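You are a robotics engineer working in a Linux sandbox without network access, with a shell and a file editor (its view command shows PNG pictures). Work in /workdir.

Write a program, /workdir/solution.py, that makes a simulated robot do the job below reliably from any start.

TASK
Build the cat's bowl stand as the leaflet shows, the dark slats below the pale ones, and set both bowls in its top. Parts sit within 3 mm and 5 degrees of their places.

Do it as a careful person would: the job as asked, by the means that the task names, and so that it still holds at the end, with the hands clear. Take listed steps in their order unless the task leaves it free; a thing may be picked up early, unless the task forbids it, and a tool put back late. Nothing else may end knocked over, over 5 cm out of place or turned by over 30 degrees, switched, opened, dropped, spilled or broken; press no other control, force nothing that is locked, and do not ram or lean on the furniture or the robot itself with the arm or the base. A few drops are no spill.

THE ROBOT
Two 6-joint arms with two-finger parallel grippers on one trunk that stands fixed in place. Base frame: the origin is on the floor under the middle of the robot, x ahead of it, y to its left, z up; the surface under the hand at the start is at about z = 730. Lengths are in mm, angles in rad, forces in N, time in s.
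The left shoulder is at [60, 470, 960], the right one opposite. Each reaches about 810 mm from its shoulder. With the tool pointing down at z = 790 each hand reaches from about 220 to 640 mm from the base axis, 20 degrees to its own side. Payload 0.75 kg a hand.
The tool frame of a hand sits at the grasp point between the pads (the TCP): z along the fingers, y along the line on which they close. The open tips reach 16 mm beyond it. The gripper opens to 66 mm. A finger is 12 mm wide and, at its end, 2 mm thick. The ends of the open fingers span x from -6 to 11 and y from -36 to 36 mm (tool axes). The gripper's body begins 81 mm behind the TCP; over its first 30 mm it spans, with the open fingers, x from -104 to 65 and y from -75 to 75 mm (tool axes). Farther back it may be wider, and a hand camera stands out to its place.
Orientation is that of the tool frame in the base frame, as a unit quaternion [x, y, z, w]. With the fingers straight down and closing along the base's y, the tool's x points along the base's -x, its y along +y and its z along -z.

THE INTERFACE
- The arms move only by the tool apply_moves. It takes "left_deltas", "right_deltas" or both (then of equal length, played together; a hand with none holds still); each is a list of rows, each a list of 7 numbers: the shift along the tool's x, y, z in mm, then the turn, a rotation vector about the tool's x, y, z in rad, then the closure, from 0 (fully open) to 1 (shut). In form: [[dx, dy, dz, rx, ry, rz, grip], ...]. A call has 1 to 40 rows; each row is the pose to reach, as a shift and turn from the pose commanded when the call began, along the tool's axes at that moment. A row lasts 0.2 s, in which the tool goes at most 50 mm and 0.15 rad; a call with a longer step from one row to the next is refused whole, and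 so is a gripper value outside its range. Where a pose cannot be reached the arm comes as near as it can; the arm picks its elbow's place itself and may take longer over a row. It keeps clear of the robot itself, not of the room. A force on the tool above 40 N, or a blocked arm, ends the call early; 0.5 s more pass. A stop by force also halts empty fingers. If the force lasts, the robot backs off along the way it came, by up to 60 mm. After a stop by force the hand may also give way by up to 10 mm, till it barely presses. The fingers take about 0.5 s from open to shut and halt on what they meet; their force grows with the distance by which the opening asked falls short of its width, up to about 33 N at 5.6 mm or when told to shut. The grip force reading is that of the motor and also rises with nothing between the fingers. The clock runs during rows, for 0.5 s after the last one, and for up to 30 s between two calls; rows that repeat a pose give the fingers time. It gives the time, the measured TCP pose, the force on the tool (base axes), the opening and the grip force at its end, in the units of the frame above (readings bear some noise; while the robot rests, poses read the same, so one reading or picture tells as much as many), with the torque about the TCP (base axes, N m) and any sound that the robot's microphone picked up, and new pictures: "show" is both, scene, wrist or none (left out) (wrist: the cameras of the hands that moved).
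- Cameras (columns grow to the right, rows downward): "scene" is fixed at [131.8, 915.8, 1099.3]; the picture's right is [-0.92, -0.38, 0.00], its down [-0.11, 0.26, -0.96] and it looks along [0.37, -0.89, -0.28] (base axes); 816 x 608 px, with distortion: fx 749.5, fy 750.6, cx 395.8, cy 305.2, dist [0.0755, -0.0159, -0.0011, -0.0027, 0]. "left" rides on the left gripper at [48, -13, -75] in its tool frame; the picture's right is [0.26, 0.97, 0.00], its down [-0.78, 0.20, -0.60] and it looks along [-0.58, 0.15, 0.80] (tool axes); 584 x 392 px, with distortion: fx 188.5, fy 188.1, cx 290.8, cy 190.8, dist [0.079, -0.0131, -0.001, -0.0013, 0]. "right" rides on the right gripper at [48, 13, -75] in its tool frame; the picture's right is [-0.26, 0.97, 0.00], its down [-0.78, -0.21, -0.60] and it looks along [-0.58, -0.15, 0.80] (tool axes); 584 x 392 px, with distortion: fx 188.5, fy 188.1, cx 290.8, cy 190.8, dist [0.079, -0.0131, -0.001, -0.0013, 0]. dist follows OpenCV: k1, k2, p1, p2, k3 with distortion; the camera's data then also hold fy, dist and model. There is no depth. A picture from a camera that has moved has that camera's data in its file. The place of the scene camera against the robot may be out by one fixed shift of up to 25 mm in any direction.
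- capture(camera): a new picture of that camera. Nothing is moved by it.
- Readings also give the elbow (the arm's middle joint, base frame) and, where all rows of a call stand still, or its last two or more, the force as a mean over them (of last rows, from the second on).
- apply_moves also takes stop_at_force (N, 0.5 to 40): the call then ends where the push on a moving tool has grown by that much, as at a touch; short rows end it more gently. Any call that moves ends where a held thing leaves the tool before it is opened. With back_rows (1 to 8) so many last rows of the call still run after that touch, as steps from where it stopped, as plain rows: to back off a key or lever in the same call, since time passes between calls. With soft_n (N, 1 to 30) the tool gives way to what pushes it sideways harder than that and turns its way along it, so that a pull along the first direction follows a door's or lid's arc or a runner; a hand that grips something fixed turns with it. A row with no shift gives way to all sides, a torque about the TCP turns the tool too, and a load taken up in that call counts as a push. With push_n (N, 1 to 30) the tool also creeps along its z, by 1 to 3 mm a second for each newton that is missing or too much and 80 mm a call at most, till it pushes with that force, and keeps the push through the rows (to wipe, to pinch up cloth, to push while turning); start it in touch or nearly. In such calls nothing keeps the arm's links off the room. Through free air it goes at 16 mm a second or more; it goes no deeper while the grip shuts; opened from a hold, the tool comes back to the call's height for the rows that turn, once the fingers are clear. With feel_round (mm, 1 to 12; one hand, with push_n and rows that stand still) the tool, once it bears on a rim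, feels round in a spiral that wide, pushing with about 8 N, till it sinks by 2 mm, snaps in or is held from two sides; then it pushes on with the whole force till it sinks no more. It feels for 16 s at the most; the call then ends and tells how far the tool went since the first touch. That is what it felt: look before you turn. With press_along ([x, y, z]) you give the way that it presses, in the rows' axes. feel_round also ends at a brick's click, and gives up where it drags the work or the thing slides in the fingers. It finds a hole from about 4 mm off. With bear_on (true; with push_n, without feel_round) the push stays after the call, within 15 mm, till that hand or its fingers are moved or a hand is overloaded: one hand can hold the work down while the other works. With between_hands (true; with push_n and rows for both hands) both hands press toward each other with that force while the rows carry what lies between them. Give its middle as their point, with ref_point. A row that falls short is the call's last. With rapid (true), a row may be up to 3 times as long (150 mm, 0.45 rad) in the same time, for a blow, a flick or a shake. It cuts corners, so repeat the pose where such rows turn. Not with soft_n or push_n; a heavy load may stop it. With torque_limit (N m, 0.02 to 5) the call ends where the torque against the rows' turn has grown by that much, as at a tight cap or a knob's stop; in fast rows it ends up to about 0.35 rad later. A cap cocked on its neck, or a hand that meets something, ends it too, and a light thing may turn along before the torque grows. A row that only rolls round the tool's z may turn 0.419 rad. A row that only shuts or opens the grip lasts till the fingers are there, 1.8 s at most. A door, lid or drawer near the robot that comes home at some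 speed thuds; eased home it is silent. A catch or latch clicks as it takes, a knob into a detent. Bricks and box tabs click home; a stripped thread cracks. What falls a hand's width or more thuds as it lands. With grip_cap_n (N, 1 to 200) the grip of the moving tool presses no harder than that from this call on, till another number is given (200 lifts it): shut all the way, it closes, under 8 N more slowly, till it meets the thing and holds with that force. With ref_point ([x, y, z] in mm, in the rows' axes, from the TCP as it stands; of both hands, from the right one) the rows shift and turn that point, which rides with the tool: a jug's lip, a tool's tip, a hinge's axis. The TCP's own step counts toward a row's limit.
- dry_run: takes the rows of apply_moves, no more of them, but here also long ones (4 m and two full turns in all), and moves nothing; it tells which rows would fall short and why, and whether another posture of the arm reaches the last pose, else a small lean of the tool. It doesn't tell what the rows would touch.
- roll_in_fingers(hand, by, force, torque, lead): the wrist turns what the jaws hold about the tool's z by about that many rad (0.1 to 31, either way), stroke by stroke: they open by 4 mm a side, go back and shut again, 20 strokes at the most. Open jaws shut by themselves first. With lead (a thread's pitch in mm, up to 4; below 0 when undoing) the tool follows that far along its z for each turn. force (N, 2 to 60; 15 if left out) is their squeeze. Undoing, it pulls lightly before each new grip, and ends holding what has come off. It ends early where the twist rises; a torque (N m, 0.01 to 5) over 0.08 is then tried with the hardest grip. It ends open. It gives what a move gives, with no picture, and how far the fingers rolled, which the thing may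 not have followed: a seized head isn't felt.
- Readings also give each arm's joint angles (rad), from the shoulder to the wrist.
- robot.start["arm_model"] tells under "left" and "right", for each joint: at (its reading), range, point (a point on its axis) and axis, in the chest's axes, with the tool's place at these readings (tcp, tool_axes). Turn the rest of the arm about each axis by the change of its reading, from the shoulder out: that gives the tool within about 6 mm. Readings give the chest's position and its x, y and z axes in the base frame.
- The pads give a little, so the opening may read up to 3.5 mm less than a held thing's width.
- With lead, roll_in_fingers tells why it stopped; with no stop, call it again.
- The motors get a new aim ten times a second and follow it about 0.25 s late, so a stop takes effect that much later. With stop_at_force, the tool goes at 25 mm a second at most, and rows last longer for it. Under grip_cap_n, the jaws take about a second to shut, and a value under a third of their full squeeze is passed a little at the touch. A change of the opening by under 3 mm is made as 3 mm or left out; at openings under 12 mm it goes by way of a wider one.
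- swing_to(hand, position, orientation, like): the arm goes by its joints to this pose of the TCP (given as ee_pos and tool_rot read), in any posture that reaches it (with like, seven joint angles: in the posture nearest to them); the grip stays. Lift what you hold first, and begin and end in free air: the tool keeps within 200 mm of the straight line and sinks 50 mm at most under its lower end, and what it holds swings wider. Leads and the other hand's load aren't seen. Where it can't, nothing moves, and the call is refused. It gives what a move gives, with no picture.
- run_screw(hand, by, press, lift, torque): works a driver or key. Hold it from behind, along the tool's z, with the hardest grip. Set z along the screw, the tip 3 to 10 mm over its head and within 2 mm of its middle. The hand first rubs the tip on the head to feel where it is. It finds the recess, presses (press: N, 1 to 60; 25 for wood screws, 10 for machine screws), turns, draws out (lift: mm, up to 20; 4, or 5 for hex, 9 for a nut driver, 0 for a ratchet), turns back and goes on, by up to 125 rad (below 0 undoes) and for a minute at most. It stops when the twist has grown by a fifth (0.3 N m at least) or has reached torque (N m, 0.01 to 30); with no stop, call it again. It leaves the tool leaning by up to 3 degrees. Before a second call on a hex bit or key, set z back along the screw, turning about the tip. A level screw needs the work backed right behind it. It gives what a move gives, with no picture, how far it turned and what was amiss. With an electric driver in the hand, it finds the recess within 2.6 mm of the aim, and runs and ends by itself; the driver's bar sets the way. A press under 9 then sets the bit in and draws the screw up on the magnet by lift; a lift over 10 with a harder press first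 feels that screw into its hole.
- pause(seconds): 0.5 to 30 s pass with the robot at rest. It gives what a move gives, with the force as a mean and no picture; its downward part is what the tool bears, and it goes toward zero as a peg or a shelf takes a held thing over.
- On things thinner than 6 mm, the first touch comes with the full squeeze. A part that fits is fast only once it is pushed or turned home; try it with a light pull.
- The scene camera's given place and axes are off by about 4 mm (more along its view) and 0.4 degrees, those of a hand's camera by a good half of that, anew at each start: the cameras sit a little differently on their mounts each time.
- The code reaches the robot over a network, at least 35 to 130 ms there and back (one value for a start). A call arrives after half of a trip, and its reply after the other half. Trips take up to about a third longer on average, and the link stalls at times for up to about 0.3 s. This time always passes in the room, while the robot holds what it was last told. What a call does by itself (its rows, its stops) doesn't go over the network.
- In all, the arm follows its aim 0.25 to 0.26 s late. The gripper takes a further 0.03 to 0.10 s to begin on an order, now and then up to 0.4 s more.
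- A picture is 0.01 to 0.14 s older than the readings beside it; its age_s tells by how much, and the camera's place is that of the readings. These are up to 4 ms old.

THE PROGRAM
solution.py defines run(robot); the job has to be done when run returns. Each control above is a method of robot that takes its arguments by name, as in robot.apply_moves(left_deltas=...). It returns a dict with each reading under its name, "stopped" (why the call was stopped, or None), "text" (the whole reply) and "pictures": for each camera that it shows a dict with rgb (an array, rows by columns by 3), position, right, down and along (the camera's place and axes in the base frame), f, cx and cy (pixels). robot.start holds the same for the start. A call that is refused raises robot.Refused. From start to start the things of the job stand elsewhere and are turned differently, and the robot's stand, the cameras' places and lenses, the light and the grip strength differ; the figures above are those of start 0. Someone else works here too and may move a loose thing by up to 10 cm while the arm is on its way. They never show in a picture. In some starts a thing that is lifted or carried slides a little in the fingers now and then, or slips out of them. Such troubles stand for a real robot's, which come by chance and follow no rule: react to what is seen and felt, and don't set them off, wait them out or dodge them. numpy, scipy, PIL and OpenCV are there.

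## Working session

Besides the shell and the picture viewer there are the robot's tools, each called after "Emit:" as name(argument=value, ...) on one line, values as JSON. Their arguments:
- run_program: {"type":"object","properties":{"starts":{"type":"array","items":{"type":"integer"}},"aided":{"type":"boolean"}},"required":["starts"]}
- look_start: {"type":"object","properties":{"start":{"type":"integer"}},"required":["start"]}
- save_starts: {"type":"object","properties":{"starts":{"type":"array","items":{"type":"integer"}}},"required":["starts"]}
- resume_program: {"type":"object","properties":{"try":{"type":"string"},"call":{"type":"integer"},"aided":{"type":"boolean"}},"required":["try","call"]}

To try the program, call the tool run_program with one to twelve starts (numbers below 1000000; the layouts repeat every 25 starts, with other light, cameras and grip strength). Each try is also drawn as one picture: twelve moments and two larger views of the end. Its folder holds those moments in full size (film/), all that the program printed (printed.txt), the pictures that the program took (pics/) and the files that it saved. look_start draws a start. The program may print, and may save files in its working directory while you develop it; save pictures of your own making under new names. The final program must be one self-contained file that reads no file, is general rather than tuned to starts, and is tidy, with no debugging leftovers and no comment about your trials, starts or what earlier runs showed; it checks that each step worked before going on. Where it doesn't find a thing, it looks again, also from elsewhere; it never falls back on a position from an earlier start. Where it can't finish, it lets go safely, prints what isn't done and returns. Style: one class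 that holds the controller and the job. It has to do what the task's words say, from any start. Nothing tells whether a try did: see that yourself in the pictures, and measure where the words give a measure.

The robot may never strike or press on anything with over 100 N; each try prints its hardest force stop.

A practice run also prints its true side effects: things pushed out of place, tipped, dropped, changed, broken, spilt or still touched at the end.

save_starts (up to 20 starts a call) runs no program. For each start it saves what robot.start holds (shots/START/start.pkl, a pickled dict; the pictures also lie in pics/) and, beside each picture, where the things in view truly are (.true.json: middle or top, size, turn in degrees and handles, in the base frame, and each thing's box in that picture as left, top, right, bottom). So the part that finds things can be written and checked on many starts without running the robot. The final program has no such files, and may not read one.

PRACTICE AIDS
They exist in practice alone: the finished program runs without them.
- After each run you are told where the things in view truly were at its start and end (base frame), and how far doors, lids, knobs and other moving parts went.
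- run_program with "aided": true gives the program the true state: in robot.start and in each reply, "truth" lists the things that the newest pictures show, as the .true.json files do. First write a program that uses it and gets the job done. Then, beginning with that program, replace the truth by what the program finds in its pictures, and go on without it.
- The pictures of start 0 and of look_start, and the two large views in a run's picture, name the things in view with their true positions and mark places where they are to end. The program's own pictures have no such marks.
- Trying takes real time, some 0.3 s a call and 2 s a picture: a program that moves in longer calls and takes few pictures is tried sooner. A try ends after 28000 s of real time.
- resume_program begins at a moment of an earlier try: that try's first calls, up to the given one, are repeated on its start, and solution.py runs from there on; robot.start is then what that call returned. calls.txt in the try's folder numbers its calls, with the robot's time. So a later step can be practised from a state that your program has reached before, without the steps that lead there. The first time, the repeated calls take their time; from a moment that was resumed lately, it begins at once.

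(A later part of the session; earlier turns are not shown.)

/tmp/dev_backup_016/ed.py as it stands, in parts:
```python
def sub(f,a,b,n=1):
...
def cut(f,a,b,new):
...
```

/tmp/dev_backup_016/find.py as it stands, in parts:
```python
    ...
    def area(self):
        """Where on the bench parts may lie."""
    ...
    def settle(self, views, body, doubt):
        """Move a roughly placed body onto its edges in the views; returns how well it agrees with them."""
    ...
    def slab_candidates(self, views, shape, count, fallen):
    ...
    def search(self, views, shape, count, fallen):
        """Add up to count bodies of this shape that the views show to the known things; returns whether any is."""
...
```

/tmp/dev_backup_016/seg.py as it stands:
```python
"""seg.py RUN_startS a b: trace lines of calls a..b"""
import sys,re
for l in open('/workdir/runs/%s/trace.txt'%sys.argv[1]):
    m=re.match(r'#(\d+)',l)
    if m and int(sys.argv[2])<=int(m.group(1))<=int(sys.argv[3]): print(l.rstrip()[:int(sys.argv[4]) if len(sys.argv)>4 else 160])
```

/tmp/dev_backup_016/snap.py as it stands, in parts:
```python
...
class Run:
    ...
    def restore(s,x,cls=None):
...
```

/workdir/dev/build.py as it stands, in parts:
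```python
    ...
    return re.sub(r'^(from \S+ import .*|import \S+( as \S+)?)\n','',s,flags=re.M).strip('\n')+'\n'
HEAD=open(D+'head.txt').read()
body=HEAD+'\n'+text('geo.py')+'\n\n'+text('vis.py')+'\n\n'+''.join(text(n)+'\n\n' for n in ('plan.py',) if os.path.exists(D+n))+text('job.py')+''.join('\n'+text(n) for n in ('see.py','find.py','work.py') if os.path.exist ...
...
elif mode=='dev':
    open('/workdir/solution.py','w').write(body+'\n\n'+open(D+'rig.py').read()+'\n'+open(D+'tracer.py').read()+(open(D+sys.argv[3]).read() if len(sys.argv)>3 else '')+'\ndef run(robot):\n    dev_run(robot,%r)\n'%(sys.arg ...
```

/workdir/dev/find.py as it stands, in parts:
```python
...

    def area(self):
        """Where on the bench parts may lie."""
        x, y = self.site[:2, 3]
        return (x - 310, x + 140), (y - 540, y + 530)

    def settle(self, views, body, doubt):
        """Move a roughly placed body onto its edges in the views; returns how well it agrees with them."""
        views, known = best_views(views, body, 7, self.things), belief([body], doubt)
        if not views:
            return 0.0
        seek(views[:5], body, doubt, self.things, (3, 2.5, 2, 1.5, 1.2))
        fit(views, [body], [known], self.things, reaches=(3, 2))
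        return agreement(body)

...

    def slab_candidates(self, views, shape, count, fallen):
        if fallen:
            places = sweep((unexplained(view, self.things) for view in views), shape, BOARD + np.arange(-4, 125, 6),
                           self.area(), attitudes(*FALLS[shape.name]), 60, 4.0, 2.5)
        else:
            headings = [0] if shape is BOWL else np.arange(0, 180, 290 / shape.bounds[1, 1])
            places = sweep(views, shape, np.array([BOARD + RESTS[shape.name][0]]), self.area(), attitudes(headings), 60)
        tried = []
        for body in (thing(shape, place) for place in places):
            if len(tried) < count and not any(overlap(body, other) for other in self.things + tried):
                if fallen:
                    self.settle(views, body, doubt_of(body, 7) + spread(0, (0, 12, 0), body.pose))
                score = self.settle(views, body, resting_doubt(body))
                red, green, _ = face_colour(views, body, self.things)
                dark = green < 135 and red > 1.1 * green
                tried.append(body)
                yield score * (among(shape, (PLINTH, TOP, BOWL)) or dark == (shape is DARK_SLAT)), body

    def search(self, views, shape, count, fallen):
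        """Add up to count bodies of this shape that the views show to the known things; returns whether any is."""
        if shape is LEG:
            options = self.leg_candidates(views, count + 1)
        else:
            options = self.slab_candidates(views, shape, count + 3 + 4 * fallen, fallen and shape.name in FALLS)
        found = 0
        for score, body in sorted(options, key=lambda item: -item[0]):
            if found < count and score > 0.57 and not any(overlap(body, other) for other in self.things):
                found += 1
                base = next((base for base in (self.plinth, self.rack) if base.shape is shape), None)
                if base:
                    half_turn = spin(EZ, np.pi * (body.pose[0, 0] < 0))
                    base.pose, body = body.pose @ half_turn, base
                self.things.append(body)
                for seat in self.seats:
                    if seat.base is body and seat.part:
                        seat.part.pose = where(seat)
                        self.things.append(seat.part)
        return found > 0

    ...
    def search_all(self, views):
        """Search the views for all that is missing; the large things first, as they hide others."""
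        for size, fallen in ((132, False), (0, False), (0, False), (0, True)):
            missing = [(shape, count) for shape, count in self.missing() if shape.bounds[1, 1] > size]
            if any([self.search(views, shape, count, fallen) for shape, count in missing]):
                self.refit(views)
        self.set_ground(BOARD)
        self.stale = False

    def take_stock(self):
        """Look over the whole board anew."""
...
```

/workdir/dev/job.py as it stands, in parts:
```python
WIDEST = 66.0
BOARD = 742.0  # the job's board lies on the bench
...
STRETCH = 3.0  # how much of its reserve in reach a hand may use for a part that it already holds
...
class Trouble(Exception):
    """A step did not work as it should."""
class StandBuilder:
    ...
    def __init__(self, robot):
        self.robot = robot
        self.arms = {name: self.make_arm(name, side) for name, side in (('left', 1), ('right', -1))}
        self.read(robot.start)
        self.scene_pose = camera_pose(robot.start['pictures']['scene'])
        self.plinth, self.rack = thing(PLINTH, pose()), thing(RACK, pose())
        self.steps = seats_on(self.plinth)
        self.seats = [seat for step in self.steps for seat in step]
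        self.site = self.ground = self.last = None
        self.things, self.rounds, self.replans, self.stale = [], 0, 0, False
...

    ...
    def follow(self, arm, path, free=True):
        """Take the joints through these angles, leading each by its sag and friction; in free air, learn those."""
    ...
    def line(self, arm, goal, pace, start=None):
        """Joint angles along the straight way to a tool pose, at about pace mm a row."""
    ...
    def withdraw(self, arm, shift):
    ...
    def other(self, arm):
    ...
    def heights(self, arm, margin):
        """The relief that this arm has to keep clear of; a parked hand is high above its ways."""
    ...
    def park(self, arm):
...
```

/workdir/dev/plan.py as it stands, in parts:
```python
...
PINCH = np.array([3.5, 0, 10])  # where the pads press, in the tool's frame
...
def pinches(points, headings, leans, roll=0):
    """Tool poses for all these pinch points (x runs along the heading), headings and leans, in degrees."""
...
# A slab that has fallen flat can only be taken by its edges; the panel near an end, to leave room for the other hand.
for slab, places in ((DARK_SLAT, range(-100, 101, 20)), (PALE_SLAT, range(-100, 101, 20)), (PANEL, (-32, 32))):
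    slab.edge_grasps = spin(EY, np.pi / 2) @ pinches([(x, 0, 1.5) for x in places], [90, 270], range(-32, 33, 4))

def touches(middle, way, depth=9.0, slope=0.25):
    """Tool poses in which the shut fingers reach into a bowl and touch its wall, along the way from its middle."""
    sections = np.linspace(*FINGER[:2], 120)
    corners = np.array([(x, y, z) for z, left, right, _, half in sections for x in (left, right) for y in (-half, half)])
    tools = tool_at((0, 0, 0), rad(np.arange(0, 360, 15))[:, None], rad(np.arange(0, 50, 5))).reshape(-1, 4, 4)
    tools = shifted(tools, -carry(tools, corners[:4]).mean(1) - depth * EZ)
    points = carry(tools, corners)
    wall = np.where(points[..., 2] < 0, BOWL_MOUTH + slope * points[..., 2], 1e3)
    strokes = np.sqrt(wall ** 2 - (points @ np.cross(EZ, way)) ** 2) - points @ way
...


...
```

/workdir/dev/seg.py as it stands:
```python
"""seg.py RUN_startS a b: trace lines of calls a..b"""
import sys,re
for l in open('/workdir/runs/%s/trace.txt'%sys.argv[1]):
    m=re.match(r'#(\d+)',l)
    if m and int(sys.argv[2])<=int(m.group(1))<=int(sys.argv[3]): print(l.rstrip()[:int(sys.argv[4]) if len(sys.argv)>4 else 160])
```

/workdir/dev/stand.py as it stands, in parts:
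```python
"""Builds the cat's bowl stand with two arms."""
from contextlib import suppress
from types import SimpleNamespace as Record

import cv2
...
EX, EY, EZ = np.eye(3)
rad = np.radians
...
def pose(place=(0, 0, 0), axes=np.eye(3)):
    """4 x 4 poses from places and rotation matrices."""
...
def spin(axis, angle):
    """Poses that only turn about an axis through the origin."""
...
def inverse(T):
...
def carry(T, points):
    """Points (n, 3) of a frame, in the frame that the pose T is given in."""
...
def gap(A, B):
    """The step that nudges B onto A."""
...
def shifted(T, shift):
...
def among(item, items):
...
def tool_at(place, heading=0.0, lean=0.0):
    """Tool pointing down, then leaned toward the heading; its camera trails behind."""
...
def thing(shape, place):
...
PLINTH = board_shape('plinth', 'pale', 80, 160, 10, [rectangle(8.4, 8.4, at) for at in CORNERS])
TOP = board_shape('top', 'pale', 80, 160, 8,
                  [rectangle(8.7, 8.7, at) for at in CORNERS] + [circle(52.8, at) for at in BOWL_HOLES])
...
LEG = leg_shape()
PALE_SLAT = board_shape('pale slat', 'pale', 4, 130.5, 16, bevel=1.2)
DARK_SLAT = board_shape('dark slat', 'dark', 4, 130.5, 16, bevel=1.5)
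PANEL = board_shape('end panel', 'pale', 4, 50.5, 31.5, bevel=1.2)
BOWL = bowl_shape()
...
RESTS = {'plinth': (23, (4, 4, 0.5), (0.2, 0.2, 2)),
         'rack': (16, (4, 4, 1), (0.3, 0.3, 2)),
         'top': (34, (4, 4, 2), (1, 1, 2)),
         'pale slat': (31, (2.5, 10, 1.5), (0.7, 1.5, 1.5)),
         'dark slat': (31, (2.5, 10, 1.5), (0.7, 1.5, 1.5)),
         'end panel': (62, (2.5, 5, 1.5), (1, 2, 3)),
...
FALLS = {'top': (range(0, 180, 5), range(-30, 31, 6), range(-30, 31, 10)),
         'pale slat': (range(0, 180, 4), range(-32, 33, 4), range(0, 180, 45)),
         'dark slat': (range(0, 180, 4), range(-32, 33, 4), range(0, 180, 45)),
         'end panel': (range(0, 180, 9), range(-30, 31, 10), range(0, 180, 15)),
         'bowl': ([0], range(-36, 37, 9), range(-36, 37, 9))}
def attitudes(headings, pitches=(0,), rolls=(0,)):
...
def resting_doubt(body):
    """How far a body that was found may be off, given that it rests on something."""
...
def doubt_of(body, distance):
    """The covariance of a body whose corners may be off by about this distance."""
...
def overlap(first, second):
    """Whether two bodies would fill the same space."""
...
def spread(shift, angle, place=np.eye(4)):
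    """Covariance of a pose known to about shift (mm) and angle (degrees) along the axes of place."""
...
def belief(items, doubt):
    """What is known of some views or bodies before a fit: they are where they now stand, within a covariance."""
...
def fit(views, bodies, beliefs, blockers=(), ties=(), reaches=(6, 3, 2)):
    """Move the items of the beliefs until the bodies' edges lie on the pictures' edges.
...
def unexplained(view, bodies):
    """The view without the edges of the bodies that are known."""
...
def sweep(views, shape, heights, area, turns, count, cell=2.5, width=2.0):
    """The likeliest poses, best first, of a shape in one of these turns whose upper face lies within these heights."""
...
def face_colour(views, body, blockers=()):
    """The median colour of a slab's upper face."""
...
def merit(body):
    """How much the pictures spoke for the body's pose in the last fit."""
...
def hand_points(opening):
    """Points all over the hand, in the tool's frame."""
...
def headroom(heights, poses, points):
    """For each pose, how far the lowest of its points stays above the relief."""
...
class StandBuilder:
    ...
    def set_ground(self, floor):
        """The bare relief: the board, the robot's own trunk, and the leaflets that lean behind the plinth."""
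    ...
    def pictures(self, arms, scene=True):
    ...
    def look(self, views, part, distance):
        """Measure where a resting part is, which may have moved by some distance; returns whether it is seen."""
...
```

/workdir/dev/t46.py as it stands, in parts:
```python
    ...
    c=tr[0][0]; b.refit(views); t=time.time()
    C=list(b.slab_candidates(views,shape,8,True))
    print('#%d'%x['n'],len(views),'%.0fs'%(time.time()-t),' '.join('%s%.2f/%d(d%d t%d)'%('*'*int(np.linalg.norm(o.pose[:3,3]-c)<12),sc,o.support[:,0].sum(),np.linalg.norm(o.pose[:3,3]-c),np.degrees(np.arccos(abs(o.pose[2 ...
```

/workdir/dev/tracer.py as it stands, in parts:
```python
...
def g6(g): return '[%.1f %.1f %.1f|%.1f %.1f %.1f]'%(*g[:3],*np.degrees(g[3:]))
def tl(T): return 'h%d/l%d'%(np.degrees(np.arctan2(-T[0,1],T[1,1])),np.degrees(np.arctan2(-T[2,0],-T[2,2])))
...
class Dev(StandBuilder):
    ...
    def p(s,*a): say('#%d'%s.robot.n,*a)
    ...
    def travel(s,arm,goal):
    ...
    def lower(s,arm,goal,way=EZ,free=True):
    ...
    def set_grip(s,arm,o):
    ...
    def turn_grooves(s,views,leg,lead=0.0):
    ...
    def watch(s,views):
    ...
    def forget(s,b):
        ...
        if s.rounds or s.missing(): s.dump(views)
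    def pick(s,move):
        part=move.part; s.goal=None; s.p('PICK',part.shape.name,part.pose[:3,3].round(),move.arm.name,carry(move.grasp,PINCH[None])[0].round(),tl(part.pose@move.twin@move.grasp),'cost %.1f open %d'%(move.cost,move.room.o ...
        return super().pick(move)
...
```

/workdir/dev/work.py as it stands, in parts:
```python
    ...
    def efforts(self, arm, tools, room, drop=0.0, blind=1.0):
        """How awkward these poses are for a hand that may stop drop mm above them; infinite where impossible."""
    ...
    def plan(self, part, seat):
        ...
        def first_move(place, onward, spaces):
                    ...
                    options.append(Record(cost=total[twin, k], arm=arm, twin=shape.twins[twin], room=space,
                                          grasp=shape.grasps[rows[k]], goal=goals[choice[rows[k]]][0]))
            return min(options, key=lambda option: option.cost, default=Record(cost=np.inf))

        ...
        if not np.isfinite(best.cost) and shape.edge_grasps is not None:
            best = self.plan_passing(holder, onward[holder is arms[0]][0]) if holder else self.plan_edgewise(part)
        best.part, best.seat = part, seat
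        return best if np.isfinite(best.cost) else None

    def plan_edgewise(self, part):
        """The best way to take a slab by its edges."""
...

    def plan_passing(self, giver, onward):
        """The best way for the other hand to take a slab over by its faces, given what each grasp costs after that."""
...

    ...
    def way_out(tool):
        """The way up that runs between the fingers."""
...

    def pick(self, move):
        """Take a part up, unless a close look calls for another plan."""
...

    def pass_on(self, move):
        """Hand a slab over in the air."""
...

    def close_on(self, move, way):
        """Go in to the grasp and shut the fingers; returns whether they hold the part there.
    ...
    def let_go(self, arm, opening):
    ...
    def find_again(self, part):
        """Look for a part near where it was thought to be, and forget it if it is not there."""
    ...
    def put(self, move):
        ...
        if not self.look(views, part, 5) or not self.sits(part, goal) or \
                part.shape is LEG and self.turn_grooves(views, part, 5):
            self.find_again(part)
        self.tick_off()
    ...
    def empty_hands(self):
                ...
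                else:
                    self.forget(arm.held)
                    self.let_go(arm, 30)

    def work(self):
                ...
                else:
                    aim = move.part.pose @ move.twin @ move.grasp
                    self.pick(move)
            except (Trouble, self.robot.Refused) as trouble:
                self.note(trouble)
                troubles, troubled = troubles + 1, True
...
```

```bash
cd /workdir/dev; python seg.py 017_start64 213 256 140;  python seg.py 017_start64 757 790 140
```

```text
#213 FOUND leg[249, 131, 756]:0.76 MISSING []
#213 PICK leg [249. 131. 756.] left [0. 0. 7.] h-78/l0 cost 6.7 open 41 for rack
#216   look ls 0.65 n=[ 85 100] [-0.1 -0.2 0.1|-0.2 0.1 0.0]
#216   GROOVES turned
#216 PICK leg [249. 131. 756.] left [0. 0. 7.] h-78/l-37 cost 1.6 open 41 for near right leg
#219   look ls 0.73 n=[117  71] [0.1 0.2 -0.0|0.0 0.0 -0.1]
#221   low [0.0 0.2 -0.5|0.3 -0.0 0.2] F1
#222   down [-0.3 1.0 -0.1|0.2 0.0 0.2] F2
#223   shut 27.1
#225   watch l 0.87 n=[161] [-0.1 0.1 0.2|-0.0 -0.4 0.1]
#225 PUT near right leg [398.  27. 797.] h-89/l51
#228   watch ls 0.90 n=[163  58] [-0.0 -0.0 0.1|0.2 0.6 0.0] goal [2.9 -1.4 41.7|0.1 -0.4 -0.0]
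#229   low [2.0 -0.5 1.6|0.1 -0.4 0.1] F2 h 23.5..23.7
#230   watch l 0.93 n=[160] [-0.3 0.1 0.2|-0.2 -0.1 -0.2] goal [2.0 -0.7 24.0|-0.0 -0.3 0.3]
#231   down [1.0 -1.9 5.9|-0.5 0.1 0.3] F7 h 12.8..13.1
#233   watch ls 0.93 n=[167  55] [0.2 -0.1 -0.4|0.3 1.6 -0.1] goal [0.8 -1.8 13.0|1.1 0.4 0.1]
#234   sweep [-2.4 4.6 -2.0|0.0 -0.0 -0.2] [1.3 -5.3 5.7|-0.7 -0.5 -0.1] F-1
#236   watch ls 0.93 n=[157  54] [0.0 0.0 -0.2|-0.1 0.0 -0.0] goal [-0.4 -0.8 11.0|0.9 -0.3 -0.2]
#237   down [0.5 -0.5 2.4|-0.2 0.4 0.0] F2 h 0.3..0.6
#243   look ls 0.82 n=[141  57] [0.1 -0.5 0.4|0.4 -0.1 -0.2] goal [-0.0 -0.5 0.4|0.4 -0.1 -0.2]
#243   GROOVES turned
#253   look llrrs 0.83 n=[165  61  94  84  45] [0.1 0.0 -0.0|-0.1 -0.1 -0.1] goal [-0.1 -0.4 0.3|-0.0 -0.2 89.5]
#253 TROUBLE the near right leg does not sit right
#253 PICK leg [397.  26. 797.] left [0. 0. 7.] h0/l0 cost 0.1 open 41 for near right leg
#758 PICK bowl [ 491. -218.  782.] right [ 12. -46.  -8.] h0/l0 cost 9.0 open 22 for rack
#762   look rs 0.90 n=[137  42] [0.4 -0.8 -0.7|0.2 -0.4 0.0] ERR[-2.4 -1.3 -0.1]
#764   low [1.0 0.2 1.5|0.1 -0.1 0.2] F2
#765   down [-1.0 0.0 -0.4|0.0 0.4 0.1] F1
#766   shut 7.6
#768   GUESS merit was -32.5 [-2.2 -3.7 -22.0|-24.3 -2.1 1.7]
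#768   watch r 0.74 n=[117] [1.0 -16.2 17.3|25.9 -0.4 -0.8] ERR[-1.3 -5.5  6.2]
#768 TROUBLE no bowl is found within reach
#769   shut 4.8
#769 SETDOWN bowl
#770   down [0.0 0.3 -0.9|-0.0 0.3 0.1] F1
#771   down [-0.4 0.4 -1.0|-0.0 0.3 0.2] F1
#772   down [0.7 0.3 -0.3|-0.1 0.0 -0.0] F1
#773   down [-1.0 0.3 -1.1|0.2 0.3 0.3] F2
#774   down [0.8 -1.2 1.7|0.2 -0.2 0.0] F5
#775   down [2.4 -0.7 6.8|0.5 -0.3 -0.2] F11
#789   GUESS merit was -64.0 [2.0 9.5 -0.4|1.7 -0.3 -10.7]
#789   look lrrs 0.92 n=[ 80 159 106  24] [1.1 6.9 0.2|-0.5 -0.1 -10.8]
#789 PICK bowl [ 492. -212.  781.] right [ 12. -46.  -8.] h19/l0 cost 9.0 open 22 for rack
```

```bash
cd /workdir/dev; cat > t47.py <<'EOF'
"""t47.py RUN: by how much the seated legs' groove turn beats the other three"""
from snap import *
for d in sorted(glob.glob('/workdir/runs/%s*'%sys.argv[1])):
    r=Run(d.split('/')[-1]); out=[]
    for k,x in enumerate(r.snaps):
        if x['kind']=='look' and x['goal'] and 'leg' in x['goal'][0] and r.snaps[k-1]['kind']=='watch':
            b,views,leg=r.restore(x); b.report=lambda *a:None; b.p=lambda *a:None; b.look(views,leg,5); others=[o for o in b.things if o is not leg]; M=[]
            for q in range(4):
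                o=thing(LEG,leg.pose@spin(EZ,q*np.pi/2)); fit(views,[o],[belief([o],spread(1.5,3))],others,reaches=(2,2)); M.append(merit(o))
            out.append('%s %s'%(''.join(w[0] for w in x['goal'][0].split()[:2]),(M[0]-np.array(M[1:])).round().astype(int).tolist()))
    print(d[-7:],' '.join(out),flush=True)
EOF
python t47.py 016 > /tmp/a.txt & python t47.py 017 > /tmp/b.txt; wait; cat /tmp/a.txt /tmp/b.txt
```

```text
start35 fr [22, 46, 23] fl [18, 31, 12] nr [23, 39, 17] nl [20, 31, 12]
start42 fr [20, 52, 22] fl [10, 10, 1] nr [19, 34, 14] nl [14, 19, 5]
start43 fr [16, 24, 11] fl [17, 36, 18] nr [12, 42, 31] nl [24, 41, 18]
start44 fr [18, 42, 24] fl [2, 7, 2] nr [8, 30, 28] nl [8, 11, 2]
start46 fr [5, 12, -3] fl [15, 30, 16] nr [16, 24, 9] nl [22, 40, 18]
start47 fr [16, 16, 9] fr [12, 27, 16] fl [15, 31, 15] nr [11, 30, 18] nl [18, 32, 15]
start48 fr [0, 7, -1] fl [13, 20, 7] nr [12, 21, 9] nl [18, 19, 5]
start49 fr [15, 50, 14] fl [18, 22, 5] nr [18, 40, 22] nl [11, 15, 4]
start50 fr [23, 40, 17] fl [31, 51, 23] nr [19, 34, 15] nl [11, 21, 9]
start51 fr [29, 60, 34] fl [7, 40, 33] nr [21, 36, 15] nl [11, 21, 10]
start53 fr [15, 33, 18] fl [16, 34, 19] nr [-9, 0, 9] nr [12, 26, 14] nl [31, 44, 13]
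start55 fr [24, 51, 30] fl [1, 14, 13] nr [12, 37, 24] nl [10, 23, 15]
start60 fr [13, 30, 18] fl [1, 28, 17] nr [11, 21, 12] nl [23, 32, 8]
start64 fr [12, 24, -1] fl [10, 22, 12] nr [-9, 20, 29] nr [10, 23, 13] nl [18, 35, 19]
start67 fr [7, 19, 11] fl [17, 37, 19] nr [18, 27, 9] nl [19, 24, 6]
start68 fr [10, 27, 16] fl [28, 50, 20] nr [11, 38, 27] nl [25, 39, 16]
```

```bash
cd /workdir/dev; python - <<'EOF'
from ed import *
sub('work.py',"part.shape is LEG and self.turn_grooves(views, part, 5):\n            self.find_again","part.shape is LEG and self.turn_grooves(views, part, -5):\n            self.find_again")
sub('work.py',"""            best = self.plan_passing(holder, onward[holder is arms[0]][0]) if holder else self.plan_edgewise(part)
""","""            best = self.plan_passing(holder, onward[holder is arms[0]][0]) if holder else self.plan_fallen(part)
""")
cut('work.py',"    def plan_edgewise(self, part):","    def plan_passing(",'''    def easiest(self, place, grasps, costs, room):
        """The easiest of these grasps, each with its own cost, on a part in this place."""
        arms = list(self.arms.values())
        costs = np.array([self.efforts(arm, place @ grasps, room) for arm in arms]) + costs
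        side, k = np.unravel_index(costs.argmin(), costs.shape)
        return Record(cost=costs[side, k], arm=arms[side], twin=np.eye(4), grasp=grasps[k], room=room, slid=None)

    def plan_fallen(self, part):
        """The best way to take a fallen slab by its edges, or else to slide it to where that can be done."""
        shape, lying = part.shape, part.pose
        if abs(lying[2, 0]) < 0.4:
            return Record(cost=np.inf)
        grasps = (shape.twins[:, None] @ shape.edge_grasps).reshape(-1, 4, 4)
        costs = 8 * np.abs(grasps[:, 1, 2]) + (grasps[:, 1, 3] / 80) ** 2 + 6 * np.abs(grasps[:, 0, 1])
        room, tighter = (self.room(part, margin, slack, stretch=STRETCH, width=2 * shape.bounds[1, 2])
                         for margin, slack in ((2, 10), (0, 7)))
        for space in (room, tighter):
            move = self.easiest(lying, grasps, costs, space)
            if np.isfinite(move.cost):
                return move
        flat = lying @ spin(EY, np.arctan(lying[2, 2] / -lying[2, 0]))
        flat = shifted(flat, (carry(lying, shape.points)[:, 2].min() - carry(flat, shape.points)[:, 2].min()) * EZ)
        for along, across in sorted(product((0, -45, 45, -90, 90), (0, -12, 12, -24, 24, -45, 45)), key=np.linalg.norm):
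            slid = shifted(flat, (along * flat[:3, 1] + across * flat[:3, 2]) * (1, 1, 0))
            if headroom(tighter.tight, slid, shape.points) > -4 and np.isfinite(self.easiest(slid, grasps, costs, room).cost):
                taps = inverse(lying) @ shifted(TAPS, lying[:3, 3] + shape.width / 2 / abs(lying[2, 0]) * EZ)
                move = self.easiest(lying, taps, 6 * (1 + TAPS[:, 2, 2]), self.room(part, 1, 0, width=1))
                move.slid = slid
                return move
        return Record(cost=np.inf)

''')
cut('work.py',"    def pick(self, move):","    def pass_on(self, move):",'''    def approach(self, move):
        """Go over a part and look at it closely; returns whether the plan still holds."""
        arm, part = move.arm, move.part
        self.park(self.other(arm))
        planned = part.pose = part.pose @ move.twin
        hover = shifted(planned @ move.grasp, 50 * self.way_out(planned @ move.grasp))
        self.travel(arm, shifted(hover, max(5 - headroom(self.heights(arm, 4), hover, hand_points(WIDEST)), 0) * EZ))
        views = self.pictures([arm])
        if not self.look(views, part, 4):
            self.find_again(part)
            return False
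        turned = part.shape is LEG and self.turn_grooves(views, part, 5 + 10 * self.replans)
        change = gap(part.pose, planned)
        holds = not turned and max(np.linalg.norm(change[:3]), 15 * np.linalg.norm(change[3:])) < 4 + self.replans
        self.replans = 0 if holds else self.replans + 1
        return holds

    def pick(self, move):
        """Take a part up."""
        arm, part = move.arm, move.part
        if not self.close_on(move, self.way_out(part.pose @ move.grasp)):
            self.let_go(arm, move.room.opening)
            self.find_again(part)
            raise Trouble(f'the fingers missed the {part.shape.name}')
        arm.origin = part.pose
        self.withdraw(arm, 40 * EZ)
        self.watch(self.pictures([arm], scene=False))

    def slide(self, move):
        """Press lightly on a fallen slab with the shut fingers, and draw it to a freer place."""
        arm, part, before = move.arm, move.part, move.part.pose
        tool = arm.bias @ before @ move.grasp
        self.set_grip(arm, 0)
        self.lower(arm, shifted(tool, 15 * EZ))
        tool = shifted(tool, -4 * EZ)
        self.lower(arm, tool, free=False)
        self.follow(arm, self.line(arm, shifted(tool, gap(move.slid, before)[:3]), 5, tool)[1:], free=False)
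        self.withdraw(arm, 55 * EZ)
        self.set_grip(arm, WIDEST)
        part.pose = move.slid
        self.find_again(part)
        if np.linalg.norm(gap(part.pose, before)[:3]) < 4:
            raise Trouble(f'the {part.shape.name} does not slide')

''')
sub('work.py',"""                    aim = move.part.pose @ move.twin @ move.grasp
                    self.pick(move)
""","""                    aim = move.part.pose @ move.twin @ move.grasp
                    if self.approach(move):
                        (self.pick if move.slid is None else self.slide)(move)
""")
sub('work.py',"grasp=shape.grasps[rows[k]], goal=goals[choice[rows[k]]][0]))","grasp=shape.grasps[rows[k]], goal=goals[choice[rows[k]]][0], slid=None))")
sub('work.py',"""                else:
                    self.forget(arm.held)
""","""                else:
                    self.dropped_at = arm.held.pose[:2, 3]
                    self.forget(arm.held)
""")
sub('job.py',"self.site = self.ground = self.last = None","self.site = self.ground = self.last = self.dropped_at = None")
cut('plan.py',"for slab, places in ((DARK","\n\ndef touches(",'''for slab, places in ((DARK_SLAT, range(-115, 116, 23)), (PALE_SLAT, range(-115, 116, 23)), (PANEL, (-32, 32))):
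    slab.edge_grasps = np.concatenate([spin(EY, np.pi / 2) @ pinches([(x, 0, 1.5) for x in places], [90, 270], range(-32, 33, 8))
                                       @ pose(PINCH) @ spin(EX, rad(roll)) @ pose(-PINCH) for roll in (-11, 0, 11)])
# The ways to set the ends of the shut fingers on a point.
TAPS = tool_at((0, 0, 0), rad(np.arange(0, 360, 15))[:, None], rad(np.arange(0, 50, 5))).reshape(-1, 4, 4) @ pose([-PINCH[0], 0, -16])
''')
cut('plan.py',"    tools = tool_at((0, 0, 0), rad(np.arange(0, 360, 15))[:, None], rad(np.arange(0, 50, 5))).reshape(-1, 4, 4)\n    tools = shifted(tools, -carry","    wall = np","""    tools = shifted(TAPS, -depth * EZ)
    points = carry(tools, corners)
""")
# search
cut('find.py',"    def area(self):","    def settle(",'''    def area(self):
        """Where on the bench parts may lie."""
        x, y = self.site[:2, 3]
        return (x - 330, x + 230), (y - 560, y + 550)

''')
cut('find.py',"    def slab_candidates(","    def search(",'''    def slab_candidates(self, views, shape, count, fallen):
        """Bodies with their scores: as they are laid out, or in any attitude within the area where they have fallen."""
        if fallen:
            places = sweep((unexplained(view, self.things) for view in views), shape, BOARD + np.arange(-4, 140, 5),
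                           fallen, attitudes(*FALLS[shape.name]), 90, 3.0 + np.ptp(fallen[1]) / 1000, 2.5)
        else:
            headings = [0] if shape is BOWL else np.arange(0, 180, 290 / shape.bounds[1, 1])
            places = sweep(views, shape, np.array([BOARD + RESTS[shape.name][0]]), self.area(), attitudes(headings), 60)
        tried, floor = [], self.ground - 12

        def possible(body, depth):
            return headroom(floor, body.pose, shape.points) > -depth and \\
                not any(overlap(body, other) for other in self.things + tried)

        for body in (thing(shape, place) for place in places):
            if len(tried) < count and possible(body, 10):
                if fallen:
                    self.settle(views, body, doubt_of(body, 7) + spread(0, (0, 12, 0), body.pose))
                score = self.settle(views, body, resting_doubt(body))
                red, green, _ = face_colour(views, body, self.things)
                dark = green < 135 and red > 1.1 * green
                yield score * possible(body, 4) * (among(shape, (PLINTH, TOP, BOWL)) or dark == (shape is DARK_SLAT)), body
                tried.append(body)

''')
sub('find.py',"count + 3 + 4 * fallen, fallen and shape.name in FALLS)","count + (7 if fallen else 3), shape.name in FALLS and fallen)")
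sub('find.py',"""        for size, fallen in ((132, False), (0, False), (0, False), (0, True)):
""","""        self.set_ground(BOARD)
        near = [] if self.dropped_at is None else [(0, [(at - 130, at + 130) for at in self.dropped_at])]
        for size, fallen in [(132, None), (0, None), (0, None), *near, (0, self.area())]:
""")
sub('find.py',"""        self.set_ground(BOARD)
        self.stale = False""","""        self.stale = False""")
sub('head.txt',"from contextlib import suppress\n","from contextlib import suppress\nfrom itertools import product\n")
cut('tracer.py',"    def pick(s,move):","    def pass_on(","""    def approach(s,move):
        part=move.part; s.goal=None; s.p('PICK',part.shape.name,part.pose[:3,3].round(),move.arm.name,carry(move.grasp,PINCH[None])[0].round(),tl(part.pose@move.twin@move.grasp),'cost %.1f open %d'%(move.cost,move.room.opening),'for',move.goal.name if hasattr(move,'goal') else 'passing' if move.slid is None else 'SLIDING '+g6(gap(move.slid,part.pose)))
        return super().approach(move)
""")
sub('t46.py',"C=list(b.slab_candidates(views,shape,8,True))","C=list(b.slab_candidates(views,shape,8,[(a-130,a+130) for a in c[:2]+(35,-25)]))")
EOF
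cat head.txt; python build.py
(python t46.py 017_start53 dark 343 394 441 485 531; python t46.py 017_start68 panel 388 441 485 621) > /tmp/a.txt 2>&1 & (python t46.py 017_start55 dark 292 391 431 477 523; python t46.py 017_start60 dark 399 445 623) > /tmp/b.txt 2>&1; wait; cat /tmp/a.txt /tmp/b.txt
```

```text
"""Builds the cat's bowl stand with two arms."""
from contextlib import suppress
from itertools import product
from types import SimpleNamespace as Record

import cv2
import numpy as np
from scipy.linalg import block_diag
from scipy.ndimage import uniform_filter
from scipy.spatial import cKDTree
from scipy.spatial.transform import Rotation
#343 21 9s *0.82/415(d0 t42) 0.00/459(d75 t61) 0.00/114(d116 t76) 0.00/112(d114 t76) 0.00/83(d117 t73) 0.00/509(d185 t2) 0.00/517(d185 t2) 0.00/461(d190 t20)
#441 22 9s 0.00/193(d107 t42) 0.00/304(d71 t18) 0.00/362(d106 t48) 0.26/354(d164 t46) 0.00/429(d163 t14) 0.25/378(d213 t8)
#485 21 7s 0.51/362(d28 t79) 0.00/377(d42 t85) 0.00/336(d207 t46) 0.21/520(d223 t44) 0.00/581(d250 t44)
#531 22 6s 0.00/311(d93 t55) 0.00/271(d116 t10) 0.00/347(d187 t15) 0.00/430(d246 t33) 0.00/414(d222 t17)
#388 21 6s *0.91/234(d2 t89) 0.46/98(d85 t30) 0.38/97(d98 t23) 0.32/171(d118 t15) 0.31/225(d210 t25) 0.00/264(d187 t63) 0.33/286(d177 t26) 0.00/169(d78 t46)
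#485 20 6s 0.35/343(d195 t33) 0.00/355(d190 t35) 0.23/323(d128 t81) 0.22/276(d116 t88) 0.30/342(d165 t42) 0.26/292(d107 t25) 0.23/292(d170 t76) 0.27/237(d112 t83)
#621 22 6s 0.00/240(d90 t76) 0.30/163(d136 t18) 0.26/248(d124 t88) 0.22/223(d101 t15) 0.43/255(d58 t34) 0.20/280(d109 t41) 0.24/192(d137 t61) 0.45/241(d176 t33)
#292 21 8s 0.00/406(d92 t0) 0.00/431(d52 t14) 0.00/441(d175 t5) 0.00/404(d158 t52) 0.00/406(d106 t1) 0.00/482(d111 t58)
#391 20 8s 0.00/251(d165 t24) 0.00/201(d174 t36) 0.00/418(d161 t76) 0.00/366(d71 t18) 0.00/449(d148 t13) 0.00/428(d143 t17) 0.00/358(d254 t33)
#431 19 7s 0.00/452(d80 t2) 0.00/347(d202 t25) 0.00/497(d128 t56)
#477 22 7s 0.00/531(d22 t41) 0.00/402(d169 t53) 0.00/392(d104 t22) 0.00/401(d104 t10) 0.00/422(d104 t9) 0.00/325(d171 t10) 0.00/397(d185 t29)
#523 22 6s 0.00/448(d55 t9) 0.00/515(d104 t5) 0.00/359(d164 t15)
#399 20 7s 0.57/341(d31 t70) *0.00/339(d3 t78) 0.00/371(d30 t64) 0.00/517(d96 t37) 0.00/277(d165 t26) 0.00/322(d107 t47) 0.00/539(d100 t27) 0.00/339(d150 t33)
#445 22 7s *0.73/356(d8 t69) 0.00/358(d81 t80) 0.00/372(d165 t23) 0.00/324(d189 t23) 0.00/421(d166 t24) 0.00/342(d189 t22) 0.00/382(d89 t84) 0.00/454(d172 t2)
#623 21 6s *0.63/305(d8 t85) 0.00/368(d186 t33) 0.00/392(d174 t16) 0.00/235(d151 t45) 0.00/365(d150 t2)
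```

```bash
cd /workdir && ls && wc -l dev/*.py dev/head.txt
```

```text
dev
pics
runs
shots
solution.py
start0
v
    75 dev/ba.py
    59 dev/bench.py
    14 dev/build.py
    33 dev/cache.py
    22 dev/dbg.py
    32 dev/drop.py
     4 dev/ed.py
    10 dev/endtruth.py
    22 dev/exp1.py
    19 dev/exp2.py
    35 dev/exp3.py
   144 dev/find.py
   121 dev/geo.py
   261 dev/job.py
    18 dev/lowstat.py
     6 dev/mksnap.py
    13 dev/mont.py
    13 dev/ovs.py
   117 dev/plan.py
    44 dev/rig.py
   216 dev/see.py
     5 dev/seg.py
    31 dev/slips.py
    16 dev/sm.py
    29 dev/snap.py
  2042 dev/stand.py
  1717 dev/stand013.py
    15 dev/t10.py
    21 dev/t11.py
    32 dev/t12.py
     6 dev/t13.py
    26 dev/t14.py
    10 dev/t15.py
    26 dev/t16.py
     6 dev/t17.py
    19 dev/t18.py
    16 dev/t19.py
    27 dev/t20.py
     8 dev/t21.py
    11 dev/t22.py
    17 dev/t23.py
     8 dev/t24.py
    21 dev/t25.py
     7 dev/t26.py
    17 dev/t27.py
    14 dev/t28.py
    44 dev/t29.py
    36 dev/t3.py
    12 dev/t30.py
     7 dev/t31.py
     6 dev/t32.py
    15 dev/t33.py
    15 dev/t34.py
    12 dev/t35.py
    14 dev/t36.py
     6 dev/t37.py
    15 dev/t38.py
    31 dev/t39.py
    17 dev/t40.py
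    20 dev/t41.py
    18 dev/t42.py
    22 dev/t43.py
    25 dev/t44.py
    22 dev/t45.py
    16 dev/t46.py
    11 dev/t47.py
    46 dev/t6.py
    11 dev/t9.py
    12 dev/tr.py
   116 dev/tracer.py
   722 dev/vis.py
   449 dev/work.py
    11 dev/head.txt
  7156 total
```

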